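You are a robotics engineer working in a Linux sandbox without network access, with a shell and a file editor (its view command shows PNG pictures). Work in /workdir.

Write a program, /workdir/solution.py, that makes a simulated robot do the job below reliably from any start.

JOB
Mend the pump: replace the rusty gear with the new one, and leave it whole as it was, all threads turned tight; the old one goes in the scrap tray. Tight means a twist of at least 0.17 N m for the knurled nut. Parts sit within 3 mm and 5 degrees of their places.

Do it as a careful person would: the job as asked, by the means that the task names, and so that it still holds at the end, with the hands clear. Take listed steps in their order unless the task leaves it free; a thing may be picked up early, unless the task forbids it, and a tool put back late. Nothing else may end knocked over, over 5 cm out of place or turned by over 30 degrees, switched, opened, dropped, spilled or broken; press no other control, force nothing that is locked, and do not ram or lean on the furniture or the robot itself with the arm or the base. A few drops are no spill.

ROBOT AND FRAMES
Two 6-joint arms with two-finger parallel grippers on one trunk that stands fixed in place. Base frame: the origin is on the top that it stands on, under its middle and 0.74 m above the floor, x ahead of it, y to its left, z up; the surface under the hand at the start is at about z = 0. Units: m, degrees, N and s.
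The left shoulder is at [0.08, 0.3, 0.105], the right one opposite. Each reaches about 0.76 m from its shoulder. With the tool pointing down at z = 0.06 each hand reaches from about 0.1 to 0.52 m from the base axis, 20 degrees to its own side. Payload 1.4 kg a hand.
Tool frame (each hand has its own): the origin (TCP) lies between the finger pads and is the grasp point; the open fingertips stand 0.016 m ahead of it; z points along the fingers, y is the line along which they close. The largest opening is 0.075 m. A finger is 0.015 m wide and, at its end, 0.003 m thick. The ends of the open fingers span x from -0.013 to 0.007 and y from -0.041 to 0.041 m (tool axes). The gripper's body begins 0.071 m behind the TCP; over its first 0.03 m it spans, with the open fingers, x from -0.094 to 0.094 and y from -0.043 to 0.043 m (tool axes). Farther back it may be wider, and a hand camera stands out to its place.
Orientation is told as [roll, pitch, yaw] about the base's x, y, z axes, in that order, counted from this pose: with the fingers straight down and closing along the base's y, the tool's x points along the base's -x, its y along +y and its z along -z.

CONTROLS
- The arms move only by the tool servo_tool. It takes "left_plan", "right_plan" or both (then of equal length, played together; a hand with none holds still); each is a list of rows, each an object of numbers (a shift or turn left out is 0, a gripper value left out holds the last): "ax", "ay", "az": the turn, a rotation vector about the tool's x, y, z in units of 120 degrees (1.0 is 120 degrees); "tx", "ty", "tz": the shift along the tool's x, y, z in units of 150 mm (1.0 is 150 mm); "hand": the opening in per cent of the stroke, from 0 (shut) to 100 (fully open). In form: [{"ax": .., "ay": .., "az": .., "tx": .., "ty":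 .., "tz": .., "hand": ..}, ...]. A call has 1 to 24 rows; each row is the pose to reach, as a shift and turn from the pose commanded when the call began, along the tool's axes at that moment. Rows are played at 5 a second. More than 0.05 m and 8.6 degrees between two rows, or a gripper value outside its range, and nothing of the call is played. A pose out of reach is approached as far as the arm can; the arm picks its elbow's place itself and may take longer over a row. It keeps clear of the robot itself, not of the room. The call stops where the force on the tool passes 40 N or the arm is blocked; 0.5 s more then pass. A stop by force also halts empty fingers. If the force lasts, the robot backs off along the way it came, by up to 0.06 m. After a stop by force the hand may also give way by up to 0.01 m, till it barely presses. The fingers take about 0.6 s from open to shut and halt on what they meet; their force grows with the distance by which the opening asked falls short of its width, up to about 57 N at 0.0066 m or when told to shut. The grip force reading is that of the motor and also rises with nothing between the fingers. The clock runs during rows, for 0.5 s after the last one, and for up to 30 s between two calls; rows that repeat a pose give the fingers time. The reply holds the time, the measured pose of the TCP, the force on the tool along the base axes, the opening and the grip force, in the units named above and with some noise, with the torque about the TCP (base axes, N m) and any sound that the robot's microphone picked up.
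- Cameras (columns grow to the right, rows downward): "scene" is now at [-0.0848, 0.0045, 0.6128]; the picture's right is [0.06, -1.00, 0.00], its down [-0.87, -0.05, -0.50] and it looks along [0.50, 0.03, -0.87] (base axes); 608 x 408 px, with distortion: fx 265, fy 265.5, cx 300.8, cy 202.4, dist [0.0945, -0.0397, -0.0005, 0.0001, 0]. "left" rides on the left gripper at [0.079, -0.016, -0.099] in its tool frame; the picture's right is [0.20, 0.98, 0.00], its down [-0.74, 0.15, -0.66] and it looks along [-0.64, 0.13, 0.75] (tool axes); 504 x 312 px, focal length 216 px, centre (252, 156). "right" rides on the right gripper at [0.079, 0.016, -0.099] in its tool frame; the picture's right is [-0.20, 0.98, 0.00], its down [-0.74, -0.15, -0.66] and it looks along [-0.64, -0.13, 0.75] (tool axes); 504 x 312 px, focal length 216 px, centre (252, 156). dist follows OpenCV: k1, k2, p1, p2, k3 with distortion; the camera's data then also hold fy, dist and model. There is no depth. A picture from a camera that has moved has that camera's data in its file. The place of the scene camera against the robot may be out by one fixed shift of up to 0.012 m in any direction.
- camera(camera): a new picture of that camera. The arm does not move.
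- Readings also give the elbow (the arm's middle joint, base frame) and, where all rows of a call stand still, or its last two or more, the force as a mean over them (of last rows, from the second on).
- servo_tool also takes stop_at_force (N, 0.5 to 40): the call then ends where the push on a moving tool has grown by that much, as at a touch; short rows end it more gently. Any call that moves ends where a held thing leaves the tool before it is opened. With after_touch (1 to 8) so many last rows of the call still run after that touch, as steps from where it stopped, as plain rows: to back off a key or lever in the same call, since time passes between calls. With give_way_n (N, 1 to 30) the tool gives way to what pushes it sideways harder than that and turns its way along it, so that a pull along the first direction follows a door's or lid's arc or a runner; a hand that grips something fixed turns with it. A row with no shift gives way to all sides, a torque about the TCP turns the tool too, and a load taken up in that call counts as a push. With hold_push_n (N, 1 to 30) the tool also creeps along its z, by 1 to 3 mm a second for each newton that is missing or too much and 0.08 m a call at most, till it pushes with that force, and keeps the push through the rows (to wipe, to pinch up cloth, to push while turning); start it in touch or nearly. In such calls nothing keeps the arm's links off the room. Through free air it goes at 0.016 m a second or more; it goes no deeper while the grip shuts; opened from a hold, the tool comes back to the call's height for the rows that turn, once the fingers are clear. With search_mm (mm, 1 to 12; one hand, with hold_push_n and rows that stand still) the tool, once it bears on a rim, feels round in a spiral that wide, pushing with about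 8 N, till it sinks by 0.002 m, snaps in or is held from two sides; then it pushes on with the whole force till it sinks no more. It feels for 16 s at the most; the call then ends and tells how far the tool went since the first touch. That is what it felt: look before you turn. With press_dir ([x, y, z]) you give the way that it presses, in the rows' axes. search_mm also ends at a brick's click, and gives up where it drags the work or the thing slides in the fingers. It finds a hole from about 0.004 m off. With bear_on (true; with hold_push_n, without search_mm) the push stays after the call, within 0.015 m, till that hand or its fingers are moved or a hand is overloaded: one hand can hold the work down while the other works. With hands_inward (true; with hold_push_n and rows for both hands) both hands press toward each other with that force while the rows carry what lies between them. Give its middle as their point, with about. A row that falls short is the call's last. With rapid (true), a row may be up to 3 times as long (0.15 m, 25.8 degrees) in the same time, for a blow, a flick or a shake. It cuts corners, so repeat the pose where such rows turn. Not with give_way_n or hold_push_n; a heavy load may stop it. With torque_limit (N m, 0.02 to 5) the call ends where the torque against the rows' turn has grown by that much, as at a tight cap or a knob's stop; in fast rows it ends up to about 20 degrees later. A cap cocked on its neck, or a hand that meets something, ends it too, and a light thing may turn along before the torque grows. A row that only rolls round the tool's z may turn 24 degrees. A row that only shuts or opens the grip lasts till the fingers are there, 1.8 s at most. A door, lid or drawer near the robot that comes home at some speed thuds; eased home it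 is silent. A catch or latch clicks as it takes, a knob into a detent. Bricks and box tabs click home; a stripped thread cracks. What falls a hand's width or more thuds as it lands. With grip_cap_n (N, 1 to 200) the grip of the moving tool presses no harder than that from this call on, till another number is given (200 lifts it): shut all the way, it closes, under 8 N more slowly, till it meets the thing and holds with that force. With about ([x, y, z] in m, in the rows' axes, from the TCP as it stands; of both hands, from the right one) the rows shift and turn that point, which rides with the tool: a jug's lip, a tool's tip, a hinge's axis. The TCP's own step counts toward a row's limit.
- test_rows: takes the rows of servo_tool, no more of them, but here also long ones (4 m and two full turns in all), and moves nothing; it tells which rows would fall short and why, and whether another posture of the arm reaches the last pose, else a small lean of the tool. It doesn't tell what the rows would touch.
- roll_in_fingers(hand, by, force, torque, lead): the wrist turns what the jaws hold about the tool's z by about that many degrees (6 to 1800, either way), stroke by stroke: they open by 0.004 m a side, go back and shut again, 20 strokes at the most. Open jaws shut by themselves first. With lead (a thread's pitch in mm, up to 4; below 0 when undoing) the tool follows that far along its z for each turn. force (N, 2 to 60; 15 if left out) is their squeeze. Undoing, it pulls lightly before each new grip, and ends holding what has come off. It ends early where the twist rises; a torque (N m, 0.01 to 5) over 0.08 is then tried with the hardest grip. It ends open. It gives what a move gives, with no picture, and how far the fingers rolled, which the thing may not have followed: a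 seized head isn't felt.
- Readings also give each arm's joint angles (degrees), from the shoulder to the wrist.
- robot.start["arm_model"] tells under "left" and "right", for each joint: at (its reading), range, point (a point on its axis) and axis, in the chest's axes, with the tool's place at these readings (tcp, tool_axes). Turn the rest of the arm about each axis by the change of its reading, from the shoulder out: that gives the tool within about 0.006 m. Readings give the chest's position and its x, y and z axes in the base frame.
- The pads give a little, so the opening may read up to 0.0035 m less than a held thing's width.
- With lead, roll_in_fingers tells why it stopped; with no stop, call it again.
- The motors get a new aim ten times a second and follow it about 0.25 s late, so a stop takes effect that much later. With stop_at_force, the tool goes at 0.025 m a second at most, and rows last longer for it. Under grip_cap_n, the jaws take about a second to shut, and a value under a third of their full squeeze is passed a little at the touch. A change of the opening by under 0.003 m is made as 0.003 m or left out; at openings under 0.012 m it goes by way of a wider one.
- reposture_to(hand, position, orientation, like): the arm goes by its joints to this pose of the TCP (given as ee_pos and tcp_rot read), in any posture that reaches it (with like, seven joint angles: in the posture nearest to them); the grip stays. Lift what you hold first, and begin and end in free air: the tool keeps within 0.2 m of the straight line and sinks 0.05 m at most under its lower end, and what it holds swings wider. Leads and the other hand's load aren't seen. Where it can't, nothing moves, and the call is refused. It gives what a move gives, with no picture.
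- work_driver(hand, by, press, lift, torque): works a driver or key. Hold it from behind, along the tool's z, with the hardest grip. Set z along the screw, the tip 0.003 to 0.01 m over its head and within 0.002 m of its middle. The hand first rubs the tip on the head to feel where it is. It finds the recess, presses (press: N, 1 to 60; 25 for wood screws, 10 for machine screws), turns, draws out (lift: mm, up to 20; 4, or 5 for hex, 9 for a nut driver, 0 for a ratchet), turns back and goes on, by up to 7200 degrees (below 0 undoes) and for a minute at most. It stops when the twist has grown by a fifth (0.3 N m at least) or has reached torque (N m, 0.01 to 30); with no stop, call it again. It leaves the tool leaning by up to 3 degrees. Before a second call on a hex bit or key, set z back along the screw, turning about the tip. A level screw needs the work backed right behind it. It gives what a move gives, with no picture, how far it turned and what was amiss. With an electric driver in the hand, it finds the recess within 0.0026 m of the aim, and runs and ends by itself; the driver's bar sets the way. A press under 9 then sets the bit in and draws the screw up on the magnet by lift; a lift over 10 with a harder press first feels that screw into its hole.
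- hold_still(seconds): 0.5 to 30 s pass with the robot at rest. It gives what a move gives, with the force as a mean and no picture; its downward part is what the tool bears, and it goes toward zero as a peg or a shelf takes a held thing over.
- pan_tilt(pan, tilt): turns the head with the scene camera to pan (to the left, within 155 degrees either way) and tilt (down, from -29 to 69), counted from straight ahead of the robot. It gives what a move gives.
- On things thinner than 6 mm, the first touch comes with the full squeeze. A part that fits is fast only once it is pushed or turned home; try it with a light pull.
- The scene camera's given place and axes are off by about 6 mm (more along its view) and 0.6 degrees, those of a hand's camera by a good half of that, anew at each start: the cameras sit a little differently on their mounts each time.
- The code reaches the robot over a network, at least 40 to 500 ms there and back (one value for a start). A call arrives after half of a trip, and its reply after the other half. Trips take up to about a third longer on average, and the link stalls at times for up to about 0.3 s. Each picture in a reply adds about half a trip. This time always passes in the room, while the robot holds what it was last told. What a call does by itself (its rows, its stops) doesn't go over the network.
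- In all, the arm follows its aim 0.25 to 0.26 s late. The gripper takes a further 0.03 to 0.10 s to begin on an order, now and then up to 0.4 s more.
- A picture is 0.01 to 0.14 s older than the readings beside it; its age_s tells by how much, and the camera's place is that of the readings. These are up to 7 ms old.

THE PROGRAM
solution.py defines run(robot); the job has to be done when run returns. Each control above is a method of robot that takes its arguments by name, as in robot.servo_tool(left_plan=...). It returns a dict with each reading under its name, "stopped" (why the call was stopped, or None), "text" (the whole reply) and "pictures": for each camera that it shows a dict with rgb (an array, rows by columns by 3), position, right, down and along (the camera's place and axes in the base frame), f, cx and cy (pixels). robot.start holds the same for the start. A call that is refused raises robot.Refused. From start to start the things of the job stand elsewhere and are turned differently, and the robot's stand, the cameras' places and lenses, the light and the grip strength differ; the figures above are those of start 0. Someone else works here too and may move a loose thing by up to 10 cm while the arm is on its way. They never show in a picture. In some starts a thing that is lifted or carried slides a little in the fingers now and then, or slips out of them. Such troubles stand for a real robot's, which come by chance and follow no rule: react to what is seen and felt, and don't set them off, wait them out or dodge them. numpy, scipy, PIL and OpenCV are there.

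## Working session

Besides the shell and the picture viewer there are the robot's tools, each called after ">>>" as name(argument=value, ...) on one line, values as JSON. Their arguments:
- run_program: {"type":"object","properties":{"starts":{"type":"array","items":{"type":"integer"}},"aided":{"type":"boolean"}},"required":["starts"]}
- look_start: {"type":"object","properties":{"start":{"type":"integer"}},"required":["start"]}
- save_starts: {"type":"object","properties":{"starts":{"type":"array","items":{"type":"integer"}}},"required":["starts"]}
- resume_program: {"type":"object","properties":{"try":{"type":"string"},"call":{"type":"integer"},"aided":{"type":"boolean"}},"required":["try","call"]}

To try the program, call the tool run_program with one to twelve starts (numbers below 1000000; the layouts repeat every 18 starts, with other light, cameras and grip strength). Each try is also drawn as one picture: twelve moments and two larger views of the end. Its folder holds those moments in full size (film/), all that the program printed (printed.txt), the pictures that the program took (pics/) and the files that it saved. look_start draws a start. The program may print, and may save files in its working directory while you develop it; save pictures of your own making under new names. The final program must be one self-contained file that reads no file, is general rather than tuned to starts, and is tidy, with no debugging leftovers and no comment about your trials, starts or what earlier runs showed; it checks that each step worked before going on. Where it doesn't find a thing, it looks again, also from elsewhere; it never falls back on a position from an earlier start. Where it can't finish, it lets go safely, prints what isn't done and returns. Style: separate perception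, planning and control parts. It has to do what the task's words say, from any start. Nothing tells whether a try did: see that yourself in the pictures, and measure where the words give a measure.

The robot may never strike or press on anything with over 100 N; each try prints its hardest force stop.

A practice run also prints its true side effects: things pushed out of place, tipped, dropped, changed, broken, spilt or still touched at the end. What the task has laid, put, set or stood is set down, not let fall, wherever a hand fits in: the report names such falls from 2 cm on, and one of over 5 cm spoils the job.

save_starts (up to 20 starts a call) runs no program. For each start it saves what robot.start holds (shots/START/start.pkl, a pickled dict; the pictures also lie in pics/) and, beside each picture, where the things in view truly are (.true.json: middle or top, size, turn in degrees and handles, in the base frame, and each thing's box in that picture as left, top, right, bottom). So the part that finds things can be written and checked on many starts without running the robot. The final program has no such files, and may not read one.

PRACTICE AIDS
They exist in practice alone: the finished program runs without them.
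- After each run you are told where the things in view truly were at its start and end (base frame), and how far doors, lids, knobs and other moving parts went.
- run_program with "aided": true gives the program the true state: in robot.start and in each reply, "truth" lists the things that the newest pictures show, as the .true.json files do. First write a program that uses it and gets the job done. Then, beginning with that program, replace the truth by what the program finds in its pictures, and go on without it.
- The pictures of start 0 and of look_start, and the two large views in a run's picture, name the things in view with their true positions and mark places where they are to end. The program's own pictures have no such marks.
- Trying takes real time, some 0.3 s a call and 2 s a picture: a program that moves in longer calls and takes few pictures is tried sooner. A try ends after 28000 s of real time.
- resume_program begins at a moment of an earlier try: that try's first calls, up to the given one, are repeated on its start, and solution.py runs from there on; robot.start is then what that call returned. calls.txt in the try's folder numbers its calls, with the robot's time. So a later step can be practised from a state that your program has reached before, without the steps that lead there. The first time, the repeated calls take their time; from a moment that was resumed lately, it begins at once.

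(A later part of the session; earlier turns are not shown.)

```bash
cd /workdir && cat src/f_hand.py src/g_plan.py
```

```text
# ======================================================================================
# Control: one hand
# ======================================================================================

class Trouble(Exception):
    """A step that did not work."""


STROKE = 75 * MM


class Hand:
    """Moves in true poses: it allows for the readings' errors and for the joints' friction."""

    def __init__(self, robot, side):
        self.robot, self.side = robot, side
        self.chain, self.friction = Chain(robot.start, side), Friction()
        self.angles, self.slack = None, 0.0
        self.take(robot.start)
        self.aim, self.aim_known = self.angles.copy(), True
        view = View(robot.start['pictures'][side])
        self.wood = view.wood
        self.calibration = Calibration(self.chain, find_mount(view, read_pose(robot.start, side), self.opening))

    # ---- readings

    def take(self, reply):
        self.reply = reply
        rough = np.array(reply[self.side + '_joint angles'])[JOINTS] * DEG
        now, jacobian = self.chain.solve(rough)
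        scale = 1 / np.r_[[0.04 * MM] * 3, [0.04 * DEG] * 9]
        misfit = np.r_[gap(now, read_pose(reply, self.side)), np.zeros(6)]
        angles = rough + np.linalg.lstsq(np.vstack([jacobian, np.eye(6)]) * scale[:, None], misfit * scale, rcond=None)[0]
        if self.angles is not None:
            self.slack = float(np.clip(self.slack - (angles[0] - self.angles[0]) / (0.17 * DEG), -1, 1))
        self.angles = angles
        self.opening = reply[self.side + '_opening']
        self.squeezes = reply[self.side + '_finger_force'] > 12 and self.opening > 1 * MM
        self.force = np.array(reply[self.side + '_force'])
        self.moment = np.array(reply[self.side + '_moment'])

    @property
    def pose(self):
        return self.chain.forward(self.angles + self.calibration.offsets(self.slack))

    @property
    def shape(self):
        return gripper_shape(round(self.opening * 2000) / 2000)

    def look(self):
        view = View(self.robot.camera(camera=self.side)['pictures'][self.side], self.wood)
        mount = self.calibration.mount()
        view.tool, view.place = inv(mount), self.pose @ mount
        view.blockers = [(self.shape, view.tool)]
        return view

    # ---- reach

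    def motor_angles(self, T, near=None):
        offsets = self.calibration.offsets(0)
        angles = self.chain.inverse(T, self.chain.usual(T) if near is None else near + offsets)
        return None if angles is None else angles - offsets

    def pose_at(self, angles):
        return self.chain.forward(angles + self.calibration.offsets(0))

    def reaches(self, T, margin=1.5 * DEG):
        return self.chain.room(self.motor_angles(T)) > margin

    def eased(self, T, about=None, margin=1.2 * DEG):
        """Joint angles for the pose, the tool leaning outward as far as the reach demands; None where that won't do."""
        angles = None
        for lean in np.arange(0, 56, 1.5) * DEG:
            angles = self.motor_angles(self.chain.leaned(T, lean, about), angles)
            if self.chain.room(angles) > margin:
                return angles
        return None

    def clears_body(self, T):
        """Near the arm's own foot or the mast, asks the robot whether it would go to this pose."""
        if norm(T[:2, 3] - self.chain.foot) > 0.2 and norm(T[:2, 3]) > 0.17:
            return True
        reply = self.robot.test_rows(**{self.side + '_plan': [self.row(self.motor_angles(T))]})
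        return "robot's body" not in reply['text']

    # ---- motion

    def row(self, aim):
        step = inv(self.chain.forward(self.aim)) @ self.chain.forward(aim)
        values = np.r_[step[:3, 3] / 0.15, turn_vector(step[:3, :3]) / (120 * DEG)]
        return dict(zip(('tx', 'ty', 'tz', 'ax', 'ay', 'az'), map(float, values)))

    def send(self, aims, openings=None, **options):
        """Plays rows that aim the motors at these joint angles; `openings` maps a row's number to the fingers'
        opening from there on. True if all rows were played."""
        limits = np.array([0.045, 8 * DEG]) * (3 if options.get('rapid') else 1)
        rows, last = [], self.aim
        for number, aim in enumerate(aims):
            step = gap(self.chain.forward(last), self.chain.forward(aim))
            count = int(max(np.array([norm(step[:3]), norm(step[3:])]) / limits)) + 1
            rows += [(last + (aim - last) * (k + 1) / count, (openings or {}).get(number)) for k in range(count)]
            last = aim
        for first in range(0, len(rows), 24):
            plan = []
            for aim, opening in rows[first:first + 24]:
                plan.append(self.row(aim))
                if opening is not None:
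                    plan[-1]['hand'] = float(np.clip(100 * opening / STROKE, 0, 100))
            self.take(self.robot.servo_tool(**{self.side + '_plan': plan}, **options))
            if self.reply['stopped'] or 'out of reach' in self.reply['text']:
                log('STOP', brief(self.reply))  #dev
                self.aim, self.aim_known = self.angles.copy(), False
                return False
            self.aim = np.array(aim)
        return True

    def find_aim(self):
        """After a stop it is not known where the motors aim; in free air this sets it anew."""
        if not self.aim_known:
            T = self.chain.forward(self.angles)
            turned = Rotation.from_matrix(T[:3, :3] @ TOOL_DOWN).as_euler('xyz', degrees=True)
            aim = self.angles.copy()
            try:
                self.take(self.robot.reposture_to(hand=self.side, position=T[:3, 3].tolist(), orientation=turned.tolist(),
                                                  like=list(self.reply[self.side + '_joint angles'])))
                self.aim, self.aim_known = aim, not self.reply['stopped']
            except self.robot.Refused:
                pass

    def lead(self, path, free):
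        """Aims that run ahead of a path of joint angles by what the friction holds back, and each joint's last run."""
        aims, aim, at, run = [], self.aim.copy(), self.angles.copy(), np.zeros(6)
        backlash = self.calibration.values[6]
        link = at[0] + self.slack * backlash
        for angles in path:
            angles = angles.copy()
            if abs(angles[0] - link) > 0.03 * DEG:
                angles[0], link = angles[0] + np.sign(angles[0] - link) * backlash, angles[0]
            else:
                angles[0] = at[0]
            step = np.where(np.abs(angles - at) > 0.03 * DEG, angles - at, 0)
            way = np.sign(step)
            lag = self.friction.lag(way)
            if free and norm(path[-1] - self.angles) < 3 * DEG:
                lag = lag + way * np.clip(way * (aim - at - lag), 0, 0.25 * DEG)
            aim = np.where(way, angles + lag, aim)
            run = np.where(way * run < 0, 0, run) + step
            at = at + step
            aims.append(np.clip(aim, self.chain.limits[:, 0] + 0.1 * DEG, self.chain.limits[:, 1] - 0.1 * DEG))
        return aims, run

    def follow(self, path, openings=None, free=True, **options):
        """Moves through these joint angles, in free air or in touch with something. False if it was stopped."""
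        aims, run = self.lead(path + path[-1:], free)
        whole = self.send(aims, openings, **options)
        if whole and free and self.aim_known:
            self.friction.learn(np.sign(run) * (np.abs(run) > 0.4 * DEG), self.aim - self.angles)
        return whole

    def line(self, start, target, speed, ease=False):
        """Joint angles, row by row, along a straight line (speed in m a second)."""
        change, path = gap(start, target), []
        count = int(np.ceil(5 * max(norm(change[:3]) / speed, norm(change[3:]) / (35 * DEG), 0.01)))
        for share in np.arange(1, count + 1) / count:
            T = moved(start, change[:3] * share, change[3:] * share)
            path.append(self.eased(T) if ease else self.motor_angles(T, path[-1] if path else None))
            if self.chain.room(path[-1]) < -3 * DEG:
                raise Trouble('a pose is out of reach')
        return path

    def go(self, target, speed=0.05, free=True, ease=False, opening=None):
        return self.follow(self.line(self.pose, target, speed, ease), None if opening is None else {0: opening}, free)

    def settle(self, target, within=0.5 * MM, tries=4, point=(0, 0, 0)):
        """Creeps up to a pose until this point of the tool is so near its place, seen from above."""
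        for _ in range(tries):
            error = gap(self.pose @ pose(point), target @ pose(point))
            if norm(error[:3] * (1, 1, 0.3)) < within and norm(error[3:]) < 0.5 * DEG:
                break
            self.go(target, 0.04)
        log('   settled', mmdeg(gap(self.pose @ pose(point), target @ pose(point))), _)  #dev

    def relax(self):
        """Stops pushing, and stays where it is."""
        self.send([self.angles + self.friction.lag(0)] * 2)

    def grip(self, opening, force=200):
        self.send([self.aim] * 2, {0: opening}, grip_cap_n=force)


# ======================================================================================
# Planning: routes, grips and free spots
# ======================================================================================

HOVER = 21 * MM         # from a grip back to where the fingertips are clear of the part
SHALLOWEST = 14.6 * MM  # how far ahead of the TCP the fingers can still hold something

Grip = namedtuple('Grip', 'tool pinch opening')


def clearance(movers, bodies, limit):
    """About how near the moving (shape, pose) pairs come to the standing ones, `limit` at most."""
    for shape, T in movers:
        for other, place in bodies:
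            between = inv(place) @ T
            limit = other.distance(apply(between, shape.skin), limit)
            limit = shape.distance(apply(inv(between), other.skin), limit)
    return limit


def lowest(movers):
    return min(apply(T, shape.corners)[:, 2].min() for shape, T in movers)


def gripper_at(tool, opening):
    return [(gripper_shape(round(opening, 3)), tool)]


def distance_to(thing, points):
    """From points (x, y) to the thing's footprint."""
    corners = apply(inv(level(thing.place)) @ thing.place, thing.shape.corners)[:, :2]
    local = (np.asarray(points) - thing.place[:2, 3]) @ spin(yaw_of(thing.place))[:2, :2]
    return np.linalg.norm(np.maximum(0, np.maximum(corners.min(0) - local, local - corners.max(0))), axis=-1)


def lean_of(hold):
    """The angle between the fingers and the downward axis of a part that is held so."""
    return np.pi - tilt_of(hold)


class Planner:
    MARGIN = 11 * MM        # kept from everything on the way
    CRUISE = 42 * MM        # the hand and its load stay this far above the bench, over what may have been moved there

    def __init__(self, hand, bench):
        self.hand, self.bench = hand, bench

    def route(self, target, load, opening):
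        """Joint angles, row by row, that lead up, across and down to the target."""
        hand, here = self.hand, self.hand.pose
        carried = gripper_at(np.eye(4), max(opening, hand.opening)) + load
        bodies = self.bench.bodies()
        floor = self.CRUISE if norm((target - here)[:2, 3]) > 25 * MM else 5 * MM
        pace = np.array([0.03, 7 * DEG]) if load else np.array([0.045, 16 * DEG])

        def is_clear(angles, margin):
            movers = [(shape, hand.pose_at(angles) @ T) for shape, T in carried]
            return lowest(movers) > floor and clearance(movers, bodies, margin) >= margin

        margins = (2.5 * self.MARGIN,) * any(part.is_lost for part in self.bench.parts) + (self.MARGIN, 3 * MM)
        for margin, height in itertools.product(margins, np.arange(0.03, 0.21, 0.008)):
            tops = [moved(T, UP * max(0, height - T[2, 3])) for T in (here, target)]
            first, last = (hand.eased(T) for T in tops)
            if first is None or last is None or not is_clear(first, margin) or not is_clear(last, margin):
                continue
            change = gap(*tops)
            count = int(max(norm(change[:3]) / pace[0], np.abs(last - first).max() / pace[1], norm(change[3:]) / pace[1])) + 1
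            if all(is_clear(angles, margin) for angles in np.linspace(first, last, 2 * count + 3)[1:-1]):
                even = np.linspace(0, 1, int(1.3 * count) + 2)
                across = [first + (last - first) * share for share in (1 - np.cos(np.pi * even)) / 4 + even / 2]
                up = hand.line(here, tops[0], 0.07, True) if tops[0][2, 3] > here[2, 3] + 1 * MM else []
                down = hand.line(tops[1], target, 0.07, True) if tops[1][2, 3] > target[2, 3] + 1 * MM else []
                return up + across + across[-1:] * bool(down) + down
        raise Trouble('there is no clear way for the hand')

    def is_free(self, tool, opening, without, margin):
        """Whether the gripper fits in at this pose."""
        movers = gripper_at(tool, opening)
        return (lowest(movers) > -6 * MM and min(apply(tool, loft.rings)[..., 2].min() for loft in PALM) > 10 * MM
                and clearance(movers, self.bench.bodies(without), margin) >= margin)

    def viewpoint(self, point, side=0, distance=0.11):
        """A pose from which the hand's camera sees what is round this point, from so many degrees to one side; None if
        there is none."""
        hand = self.hand
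        for farther, turned in itertools.product((0, 0.03, 0.06), (0, -20, 20, -45, 45, -90, 90)):
            tool = pointing_down(point, hand.chain.bearing(point) + (side + turned) * DEG)
            angles = hand.eased(tool @ pose([0.02, 0, -distance - farther]), np.asarray(point), 3 * DEG)
            if angles is not None and self.is_free(hand.pose_at(angles), STROKE, None, self.MARGIN + 3 * MM):
                return hand.pose_at(angles) if hand.clears_body(hand.pose_at(angles)) else None
        return None

    def over_pump(self, turned, height, back):
        """A pose for looking at the whole pump."""
        centre = self.bench.pump.place[:3, 3] * (1, 1, 0)
        return pointing_down(centre + UP * height, self.hand.chain.bearing(centre) + turned * DEG) @ pose([back, 0, 0])

    # ---- at the pump

    def mounted_grip(self, part, pinch):
        """The grip, in the pump's frame, that takes a mounted part."""
        pump, point = self.bench.pump.place, apply(part.seat, pinch.tcp) + UP * part.rise
        for turned in (0, 180, 30, -30, 150, -150, 60, -60) if part.is_round else (0, 180):
            tool = pointing_down(point, part.approach + turned * DEG)
            if (self.hand.reaches(pump @ tool, 4 * DEG) and self.is_free(pump @ tool, pinch.snug, part, 1 * MM)
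                    and self.hand.reaches(backed(pump @ tool, part.mouth - part.seat[2, 3] - part.rise + 4 * MM))):
                return Grip(tool, pinch, pinch.snug)
        raise Trouble(f'the {part.name} is out of reach')

    def seating(self, part, pinch, hold, approach):
        """The pose in the pump's frame in which the part, held so, can be put in with the tool's heading nearest to
        `approach`. None if it cannot be put in with this hold."""
        hand, pump = self.hand, self.bench.pump.place
        if lean_of(hold) > 5 * DEG or pinch.width != part.pinch.width or (not part.period and norm(hold[:2, 3]) > 3.5 * MM):
            return None
        seats = [part.seat @ spin(k * part.key) for k in range(round(360 * DEG / part.key))]
        for seat in sorted(seats, key=lambda seat: abs(wrap(heading(seat @ inv(hold)) - approach))):
            tool = pump @ seat @ inv(hold)
            if (hand.reaches(tool, 4 * DEG) and hand.reaches(moved(tool, UP * (part.mouth - seat[2, 3] + 5 * MM)))
                    and self.is_free(moved(tool, UP * 1.5 * MM), pinch.snug, part, 1.5 * MM)):
                return seat
        return None

    def stroke(self, centre, low, high):
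        """The widest range of headings, half a turn at most, through which the tool can turn about a stud."""
        hand = self.hand
        yaws = hand.chain.bearing(centre[:3, 3]) - yaw_of(centre) + np.arange(-110, 111, 10) * DEG
        good = [all(hand.reaches(centre @ pointing_down(UP * z, yaw)) for z in (low, high)) for yaw in yaws]
        for span in range(18, 2, -1):
            firsts = [k for k in range(len(yaws) - span) if all(good[k:k + span + 1])]
            if firsts:
                first = firsts[len(firsts) // 2]
                return yaws[first], yaws[first + span]
        raise Trouble('the hand cannot turn at the nut')

    # ---- taking a loose part

    def pinch_poses(self, part):
        """(cost, lean, pinch, tool pose with the TCP at the pinch's point) for all the ways to close the fingers on the
        part as it lies. The less they lean against its axis, the more nearly upright it can be set down."""
        place, down = part.place, -part.place[:3, 2]
        wanted = yaw_of(place) + part.approach if part.key > 100 * DEG else self.hand.chain.bearing(place[:3, 3])
        yaws = np.arctan2(-place[2, 0], place[2, 1]) + np.arange(0, 360, 15) * DEG if part.is_round else np.array([0, np.pi])
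        for rank, pinch in enumerate(part.pinches):
            lines = np.array([UP, -UP]) if pinch.axis == 'z' else np.c_[np.cos(yaws), np.sin(yaws), 0 * yaws]
            for line in lines @ place[:3, :3].T:
                if abs(line[2]) > np.sin(50 * DEG):
                    continue
                ahead = unit(line * line[2] - UP)
                square = pose(apply(place, pinch.point), np.c_[np.cross(line, ahead), line, ahead])
                best = round(np.clip(np.arctan2(down @ square[:3, 0], down @ ahead) / DEG, -45, 45))
                for pitch in np.unique([best, 0, 12, -12, 24, -24, 33, -33, 42, -42]) * DEG:
                    tool = square @ pose(rotation=turn([0, pitch, 0]))
                    lean = angle_between(tool[:3, 2], down)
                    lean = min(lean, np.pi - lean) if part.two_faced else lean
                    slant = 0.6 * abs(np.arcsin(line[2])) + 0.15 * abs(pitch)
                    yield lean + slant + 6 * DEG * rank + 0.05 * abs(wrap(heading(tool) - wanted)), lean, pinch, tool

    def fitted_grip(self, part, pinch, tool, opening, margin):
        """The grip with the fingers as deep as there is room for them; None if there is no room or no reach. At the
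        edges of a flat part they may press on the bench, and hold with their corners when they lean."""
        hand, bottom = self.hand, lowest([(part.shape, part.place)])
        floor, shallowest = (bottom if bottom < 5 * MM else 0) + 0.3 * MM, SHALLOWEST
        if pinch.axis == 'x' and not part.is_round:
            floor, shallowest = floor - 2 * MM, shallowest + 4 * MM * norm(np.cross(tool[:3, 2], part.place[:3, 2]))
        deepest = max(pinch.depth, (floor - lowest(gripper_at(tool, pinch.width + 4 * MM))) / -tool[2, 2])
        if deepest > shallowest or not hand.reaches(backed(tool, deepest), 3 * DEG):
            return None
        for depth in np.linspace(deepest, shallowest, 3):
            T = backed(tool, depth)
            if (clearance(gripper_at(T, pinch.width + 4 * MM), [(part.shape, part.place)], 1 * MM) > 0
                    and self.is_free(moved(T, UP * margin), opening, part, margin)):
                way_in = all(self.is_free(backed(T, back), opening, part, 1 * MM) for back in np.array([0.5, 1, 2]) * HOVER)
                return Grip(T, pinch, opening) if way_in and hand.reaches(backed(T, HOVER)) and hand.clears_body(T) else None
        return None

    def grips(self, part, most_lean=np.pi):
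        """The grips in which the hand can take the part where it lies; the handiest first."""
        options = [(cost + extra * DEG, pinch, tool, opening, margin * MM)
                   for cost, lean, pinch, tool in self.pinch_poses(part) if lean <= most_lean
                   for extra, opening, margin in ((0, pinch.wide, 5), (20, pinch.wide, 1), (30, pinch.snug, 1))]
        options.sort(key=lambda option: option[0])
        return filter(None, (self.fitted_grip(part, *option[1:]) for option in options))

    def best_grip(self, part, for_pump):
        """For the pump, that is one in which the part can be put in, if there is any."""
        suited = (grip for grip in (self.grips(part, 4 * DEG) if for_pump else ())
                  if self.seating(part, grip.pinch, inv(grip.tool) @ part.place, part.approach) is not None)
        for grip in itertools.chain(suited, self.grips(part)):
            return grip
        raise Trouble(f'the hand cannot get at the {part.name}')

    # ---- setting a part down

    def free_spots(self, part, space):
        """Points (x, y) on the bench with so much space round the part; the nearest to the pump first."""
        bench = self.bench
        points = GRID[::4, ::4].reshape(-1, 2)
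        things = [thing for thing in (bench.pump, bench.leaflet, *bench.loose_things(part)) if thing.place is not None]
        room = np.min([distance_to(thing, points) for thing in things]
                      + [np.linalg.norm(points - point, axis=1) for point in bench.shunned], 0)
        reach = np.linalg.norm(points - self.hand.chain.foot, axis=1)
        good = (room > part.radius + 24 * MM) & (reach > 0.2) & (reach < 0.39) & (points[:, 0] > 0.13 + part.radius)
        cost = np.linalg.norm(points - bench.pump.place[:2, 3], axis=1) + 0.5 * points[:, 0]
        cost += 5 * np.maximum(0, part.radius + space - room)
        return points[good][np.argsort(cost[good])]

    def rest_slots(self, part):
        bench = self.bench
        if part.is_round or bench.rest.place is None:
            return []
        slots = sorted((bench.rest.place @ pose([x, 0, bench.rest.height]) for x in (-0.04, 0.04)), key=lambda T: T[0, 3])
        return [T @ spin(yaw) for T in slots for yaw in (0, np.pi)
                if all(distance_to(other, T[:2, 3]) > 0.04 for other in bench.loose_parts(part))
                and all(norm(point - T[:2, 3]) > 0.03 for point in bench.shunned)]

    def bench_places(self, part, pinch, hold):
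        """Poses in which the part or a fingertip touches the bench: as nearly upright as the wrist may allow and turned
        as in the pump, or else on its side so that the wrist can lean farther the next time."""
        fingers, lean = inv(hold)[:3, 2], lean_of(hold)
        azimuth = np.arctan2(fingers[1], fingers[0])
        spots = self.free_spots(part, 24 * MM if lean < 25 * DEG else 70 * MM)[:48:3]
        for tilt in np.arange(max(0, lean - 48 * DEG), lean + 1 * DEG, 6 * DEG):
            tipped = pose(rotation=turn(tilt * np.array([-np.sin(azimuth), np.cos(azimuth), 0]))) @ pose(-part.middle)
            height = -lowest([(part.shape, tipped)] + gripper_at(tipped @ inv(hold), pinch.snug))
            for x, y in spots:
                if lean < 25 * DEG:
                    yaws = yaw_of(self.bench.pump.place) + np.array([0, 45, -45, 90, -90, 135, -135, 180]) * DEG
                else:
                    yaws = self.hand.chain.bearing((x, y)) - azimuth + np.array([90, -90, 60, -60, 30, -30, 0]) * DEG
                yield from (pose([x, y, height]) @ spin(yaw) @ tipped for yaw in yaws)

    def parking(self, part, pinch, hold):
        """Where to put the part for the time being, and whether that is on the ribbed rest."""
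        hand, slots = self.hand, self.rest_slots(part) if lean_of(hold) < 25 * DEG else []
        for number, place in enumerate(itertools.chain(slots, self.bench_places(part, pinch, hold))):
            tool = place @ inv(hold)
            if (self.is_free(moved(tool, UP * 2 * MM), pinch.wide, part, 3 * MM) and hand.reaches(tool, 4 * DEG)
                    and hand.reaches(moved(tool, UP * 0.025)) and self.is_free(backed(tool, HOVER), pinch.wide, part, 3 * MM)
                    and hand.clears_body(tool)):
                return place, number < len(slots)
        raise Trouble(f'there is no room to put the {part.name} down')

    def into_tray(self, part, pinch, hold):
        """The tool pose that sets the part on the tray's floor, leaning as little as the reach allows."""
        hand, tray = self.hand, self.bench.tray
        points = [apply(tray.place, [x, y, 0.004]) for x in (-0.03, 0, 0.03) for y in (-0.015, 0, 0.015)]
        points.sort(key=lambda point: norm(point[:2] - hand.chain.foot))
        for lean, point, turned in itertools.product(np.arange(0, 61, 4) * DEG, points[:5], (60, 90, 30, 0, -30, -60)):
            tool = hand.chain.leaned(pointing_down(point, hand.chain.bearing(point) + turned * DEG), lean)
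            bottom = lowest([(part.shape, tool @ hold)] + gripper_at(tool, pinch.snug))
            tool = moved(tool, np.r_[(point - apply(tool @ hold, part.middle))[:2], point[2] - bottom])
            if (hand.reaches(tool, 3 * DEG) and hand.reaches(moved(tool, UP * 0.045))
                    and self.is_free(tool, pinch.wide, part, 8 * MM) and hand.clears_body(tool)):
                return tool
        raise Trouble('the scrap tray is out of reach')
```

```bash
cd /workdir && cat src/h1_carrier.py src/h2_scout.py
```

```text
# ======================================================================================
# Control: moving the working hand with its load
# ======================================================================================

class Slipped(Trouble):
    """The held part has left the fingers."""


GOOD_FIT = 0.33         # the least score at which the pump or a held part counts as seen


class Carrier:
    """Moves the working hand, and keeps track of what it holds."""

    def __init__(self, robot):
        self.robot, self.bench = robot, Bench()
        self.hand, self.idle = Hand(robot, 'left'), Hand(robot, 'right')
        self.planner = Planner(self.hand, self.bench)
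        self.held = self.pinch = None   # the part in the hand, and how the fingers have it
        self.hold = self.grasp = None   # its pose in the tool frame: as last seen, and as it was taken or has slid

    def look(self):
        """A picture of the hand's camera; it also tells how the held part sits in the fingers."""
        view = self.hand.look()
        if self.held:
            hold, score = fit_in_hand(view, self.held, self.grasp)
            if score > GOOD_FIT:
                self.hold = hold
                if not is_near(self.grasp, hold, 2.5 * MM, 3.5 * DEG):
                    self.grasp = hold
            view.blockers.append((self.held.shape, view.tool @ self.hold))
            check_held(self, view)  #dev
        return view

    def check_hold(self):
        part = self.held
        if part and self.hand.opening < 0.55 * self.pinch.width - 2 * MM:
            log('SLIPPED', part.name, self.hand.opening, (self.hand.pose @ self.hold)[:3, 3] / MM, brief(self.hand.reply))  #dev
            part.lose(self.hand.pose @ self.hold)
            self.held = None
            raise Slipped(f'the {part.name} slipped from the fingers')

    def move(self, target, speed=0.05, free=True, ease=False):
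        whole = self.hand.go(target, speed, free, ease)
        self.check_hold()
        return whole

    def lift(self, height):
        self.move(moved(self.hand.pose, UP * height), 0.035, ease=True)

    def withdraw(self, distance=HOVER):
        self.move(backed(self.hand.pose, distance), ease=True)

    def travel(self, target, opening=None):
        """Goes over everything to a pose in free air."""
        hand, load = self.hand, [(self.held.shape, self.hold)] if self.held else []
        path = self.planner.route(target, load, hand.opening if opening is None else opening)
        inject(self, path)  #dev
        whole = hand.follow(path, None if opening is None else {min(2, len(path) - 1): opening}, rapid=not load)
        self.check_hold()
        if not whole:
            self.back_off()
            raise Trouble('the hand was stopped on its way')
        hand.find_aim()
        log('travelled', len(path), 'rows', mmdeg(gap(hand.pose, target)))  #dev

    def lower(self, tool, beyond=14 * MM):
        """Goes down to a pose, and so far beyond it, until something bears the load. Returns the height over the pose."""
        hand = self.hand
        height = (hand.pose - tool)[2, 3]
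        while height > -beyond:
            height = max(height - 14 * MM, -3.5 * MM) if height > 0 else height - 4 * MM
            self.move(moved(tool, UP * height), 0.025, free=False, ease=True)
            if (hand.pose - tool)[2, 3] > height + 3 * MM:
                break
        log('lowered', mmdeg(gap(tool, hand.pose)), hand.force, height / MM)  #dev
        return (hand.pose - tool)[2, 3]

    def close_on(self, part, place, grip):
        """Shuts the fingers on a part that is in this pose."""
        hand = self.hand
        if not hand.squeezes:
            hand.grip(0)
        log('closed on', part.name, hand.opening / MM, hand.reply[hand.side + '_finger_force'])  #dev
        if not grip.pinch.fits(hand.opening):
            if not part.mounted:
                part.misses.append(apply(place, part.middle))
                part.lose(place)
            hand.grip(grip.opening)
            raise Trouble(f'the fingers missed the {part.name}')
        hold = inv(hand.pose) @ place
        hold[1, 3] -= apply(hold, grip.pinch.point)[1]
        self.take(part, grip.pinch, hold @ part.turned_over if part.two_faced and hold[2, 2] > 0 else hold)

    def take(self, part, pinch, hold):
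        self.held, self.pinch, self.hold, self.grasp = part, pinch, hold, hold
        part.place = None

    def release(self, opening):
        """Stops pushing and opens the fingers. Returns where the part is left."""
        self.hand.relax()
        self.check_hold()
        place, self.held = self.hand.pose @ self.hold, None
        self.hand.grip(opening)
        return place

    def back_off(self):
        """Ends whatever the hand was at and brings it into free air; a part that is on its pins stays there."""
        hand = self.hand
        hand.relax()
        if self.held and self.held.mounted:
            self.held = None
        if hand.squeezes and not self.held:
            hand.grip(hand.opening + 10 * MM)
        if hand.pose[2, 3] < 0.125:
            (self.lift if self.held else self.withdraw)(HOVER)
        hand.find_aim()


# ======================================================================================
# Control: going to look
# ======================================================================================

class Scout(Carrier):
    """Takes the cameras to where things may be, and notes on the bench what they show."""
    PUMP_VIEWS = ((20, 0.14, 0.02), (-60, 0.13, 0.02), (85, 0.122, 0), (0, 0.11, 0.09), (-15, 0.122, 0),
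                  (50, 0.13, 0.04), (-40, 0.13, 0.04))

    def visit(self, viewpoint):
        """Goes to a pose to look from. False if there is no way there."""
        try:
            if viewpoint is not None:
                self.travel(viewpoint, None if self.held else STROKE)
            return viewpoint is not None
        except Slipped:
            raise
        except Trouble:
            return False

    # ---- getting to know the bench

    def head_views(self, first=None):
        """Pictures of the head's camera, from one direction after the other."""
        if first is not None:
            yield View(first)
        for pan, tilt in ((0, 58), (28, 55), (-28, 55)):
            self.robot.pan_tilt(pan=pan, tilt=tilt)
            yield View(self.robot.camera(camera='scene')['pictures']['scene'])

    def survey(self):
        """Finds the pump and what stands round it, picks the hand to work with and takes the other one away."""
        bench = self.bench
        bench.robot = [(robot_shape(self.robot.start, ('left', 'right')), np.eye(4))]
        for view in self.head_views(self.robot.start['pictures']['scene']):
            if bench.leaflet.place is None:
                bench.leaflet.place = find_leaflet([view])
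            for thing in (bench.pump, bench.tray, bench.rest):
                found = discover(view, thing, bench.bodies(), count=3) if thing.place is None else []
                if found and found[0][1] > GOOD_FIT:
                    thing.place = level(found[0][0], 0.0)
                    log('survey', thing.name, found[0][1], thing.place[:2, 3] / MM, yaw_of(thing.place) / DEG)  #dev
            if all(thing.place is not None for thing in (bench.pump, bench.tray, bench.rest)):
                break
        if bench.pump.place is None:
            raise Trouble('the pump is not to be seen')
        bench.new_gear.leads = list(hints(view, bench.new_gear, bench.bodies(), 5))
        if bench.pump.place[1, 3] * FOOT_Y[self.hand.side] < 0:
            self.hand, self.idle = self.idle, self.hand
            self.planner = Planner(self.hand, bench)
        y = FOOT_Y[self.idle.side]
        self.idle.go(pointing_down([0.25, 1.45 * y, 0.125], np.sign(y) * 35 * DEG), 0.15, ease=True)
        bench.robot = [(robot_shape(self.idle.reply, [self.idle.side]), np.eye(4))]

    def calibrate(self):
        """Looks at the pump from several sides to learn where the hand and its camera truly are."""
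        hand, bench, pump = self.hand, self.bench, self.bench.pump
        rough, sightings = pump.place, []
        for values in self.PUMP_VIEWS:
            if len(sightings) == 5 or not self.visit(self.planner.over_pump(*values)):
                continue
            view, shape = hand.look(), bench.pump_shape()
            T, score = fit_afresh(view, shape, pump.place)
            if not hand.calibration.sightings:
                other, better = fit_afresh(view, shape, pump.place @ spin(np.pi))
                if better > max(score, 0.45):
                    T, score, rough = other, better, rough @ spin(np.pi)
            log('calibrate', score, mmdeg(gap(pump.place, view.place @ T)))  #dev
            if score > 0.45:
                pump.place = hand.calibration.add('pump', rough, (0.01, 0.01, 2 * DEG), hand.angles, hand.slack, T)
                sightings.append((view, T))
                log('   cal', hand.calibration.values[:7] / DEG, pump.place[:2, 3] / MM, yaw_of(pump.place) / DEG)  #dev
        if len(hand.calibration.sightings) < 3:
            raise Trouble("the hand's camera does not make out the pump")
        bench.pump_mean = pump.place
        for thing in (bench.tray, bench.rest, bench.leaflet):
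            if thing.place is not None:
                thing.place = moved(thing.place, (pump.place - rough)[:3, 3])
        for view, T in sightings:
            view.place = pump.place @ inv(T)
        self.refine_leaflet([view for view, _ in sightings])

    def refine_leaflet(self, views):
        """The hand's camera tells better where the leaflet's foot runs, but does not see its ends."""
        leaflet, foot = self.bench.leaflet, find_leaflet(views)
        if leaflet.place is None:
            leaflet.place = foot
        elif foot is not None and abs((inv(foot) @ leaflet.place)[0, 3]) < 0.05:
            leaflet.place = foot @ pose([0, (inv(foot) @ leaflet.place)[1, 3], 0])
        log('leaflet', None if leaflet.place is None else np.r_[leaflet.place[:2, 3] / MM, yaw_of(leaflet.place) / DEG], foot is not None)  #dev

    # ---- at the pump

    def fit_pump(self, view):
        """Pose (in the camera) and score of the pump, as far from its known place as the readings may be out."""
        expected = inv(view.place) @ self.bench.pump_mean
        return view.fit(self.bench.pump_shape(), expected, view.tool, np.r_[[1.5 * MM] * 3, [0.4 * DEG] * 3])

    def sight_pump(self):
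        """Renews the pump's place against the hand's. Returns the picture."""
        bench, view = self.bench, self.look()
        T, score = self.fit_pump(view)
        if score < 0.42:
            T, score = max((T, score), fit_afresh(view, bench.pump_shape(), bench.pump_mean), key=lambda fit: fit[1])
        log('   pump', score, mmdeg(gap(bench.pump_mean, view.place @ T)))  #dev
        if score < GOOD_FIT:
            raise Trouble('the pump is not where it was')
        bench.pump.place = view.place @ T
        return view

    def is_on_pins(self, part):
        """Looks whether the part is on its pins, and notes how far above its seat."""
        rise, tilt, score = rise_on_pump(self.sight_pump(), part, self.bench)
        log('   rise', part.name, rise / MM, tilt / DEG, score, truth_of(self, part))  #dev
        if score < min(part.good_fit, 0.4) or tilt > 8 * DEG:
            return False
        part.mount(rise, tilt)
        return True

    def take_stock(self, part):
        """Finds out what has become of a part after something has gone wrong with it."""
        seat = self.bench.pump_mean @ part.seat
        if part.mounted or (part.is_lost and norm((part.last_at - seat[:3, 3])[:2]) < 25 * MM):
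            for side in (0, -50):
                if self.visit(self.planner.viewpoint(apply(seat, part.middle), side, 0.055)) and self.is_on_pins(part):
                    return
            if part.mounted:
                part.lose(seat)
        if part.place is None:
            self.seek(part)

    # ---- on the bench

    def spot(self, thing, view=None):
        """Looks for a loose thing in one picture, first where it was. True if it is there."""
        view = view or self.look()
        if thing.fallen:
            place, score = follow_up(view, thing, self.bench.bodies(thing))
        else:
            place, score = find_upright(view, thing, self.bench)
        log('   spot', thing.name, 'fallen' * thing.fallen, score, None if place is None else np.r_[place[:3, 3] / MM, yaw_of(place) / DEG, tilt_of(place) / DEG],  #dev
            None if place is None or thing.place is None else mmdeg(gap(thing.place, place)), truth_of(self, thing))  #dev
        if score < thing.good_fit * (0.7 if thing.fallen else 1):
            return False
        thing.put_at(place if thing.place is None else thing.turned_like(place, thing.place))
        return True

    def search_points(self, thing, centre):
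        """Points (x, y) to look at: where the head's camera sees something like the thing, and then all over the bench."""
        robot = (robot_shape(self.hand.reply, ('left', 'right')), np.eye(4))
        yield from hints(next(self.head_views()), thing, self.bench.bodies(thing) + [robot], 3)
        points = GRID[:-40:35, 45:-20:40].reshape(-1, 2)
        yield from points[np.argsort(np.linalg.norm(points - centre[:2], axis=1))]

    def seek(self, thing):
        """Finds a loose thing: standing where it was or may be, or else a part in whatever way it lies."""
        last = self.bench.pump.place if thing.place is None else thing.place
        if not thing.fallen:
            known = thing.leads if thing.place is None else [last[:2, 3]]
            count = 6 if isinstance(thing, Part) and thing.place is not None else None
            for point in itertools.islice(itertools.chain(known, self.search_points(thing, last[:3, 3])), count):
                if self.visit(self.planner.viewpoint(np.r_[point, 0])) and self.spot(thing):
                    return
        if isinstance(thing, Part):
            if not thing.is_lost:
                thing.lose(last)
            if self.hunt(thing):
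                return
        raise Trouble(f'the {thing.name} is not to be found')

    def hunting_grounds(self, part):
        """Groups of viewpoints: where the part was lost, round the pump, and then farther and farther afield."""
        planner = self.planner
        below = part.last_at * (1, 1, 0) + UP * 0.02
        yield [planner.viewpoint(below, side, 0.1) for side in (-45, 45)]
        yield [planner.over_pump(turned, 0.13, 0.02) for turned in (85, 0, -80)]
        for point in self.search_points(part, below):
            yield [planner.viewpoint(np.r_[point, 0], side) for side in (-35, 35)]

    def gather(self, hunt, viewpoints):
        """Adds pictures from these poses to a hunt. False if none could be taken."""
        bench, taken = self.bench, False
        for _ in filter(self.visit, viewpoints):
            view = self.look()
            T, score = self.fit_pump(view)
            bench.pump.place = view.place @ T if score > 0.42 else bench.pump_mean
            hunt.add(view)
            taken = True
            log('   hunt view', score, truth_of(self, hunt.part))  #dev
        return taken

    def hunt(self, part, rounds=None):
        """Finds a lost part, which may lie any way up and on anything; when all else has been searched, a doubtful find
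        will do. True if it is found."""
        hunt, doubtful = Hunt(part, self.bench), []
        for number, viewpoints in enumerate(itertools.islice(self.hunting_grounds(part), rounds)):
            leads = hunt.leads(4 if number < 2 else 2) if self.gather(hunt, viewpoints) else []
            for worth, place in sorted(map(hunt.identify, leads), key=lambda found: -found[0]):
                middle = apply(place, part.middle)
                log('   lead', number, worth, middle / MM, tilt_of(place) / DEG)  #dev
                if worth < 0.6 or not hunt.has_room(middle):
                    continue
                if self.gather(hunt, [self.planner.viewpoint(middle, side, 0.055 + part.radius) for side in (-40, 40)]):
                    worth, place = hunt.identify(middle)
                    log('   CLOSE', part.name, worth, apply(place, part.middle) / MM, tilt_of(place) / DEG, yaw_of(place) / DEG)  #dev
                    if worth > 1:
                        self.bench.adopt(part, place)
                        return True
                    if worth > 0.6 and rounds is None:
                        doubtful.append((worth, place))
                hunt.ruled_out.append(middle)
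        if doubtful:
            self.bench.adopt(part, max(doubtful, key=lambda found: found[0])[1])
        return bool(doubtful)
```

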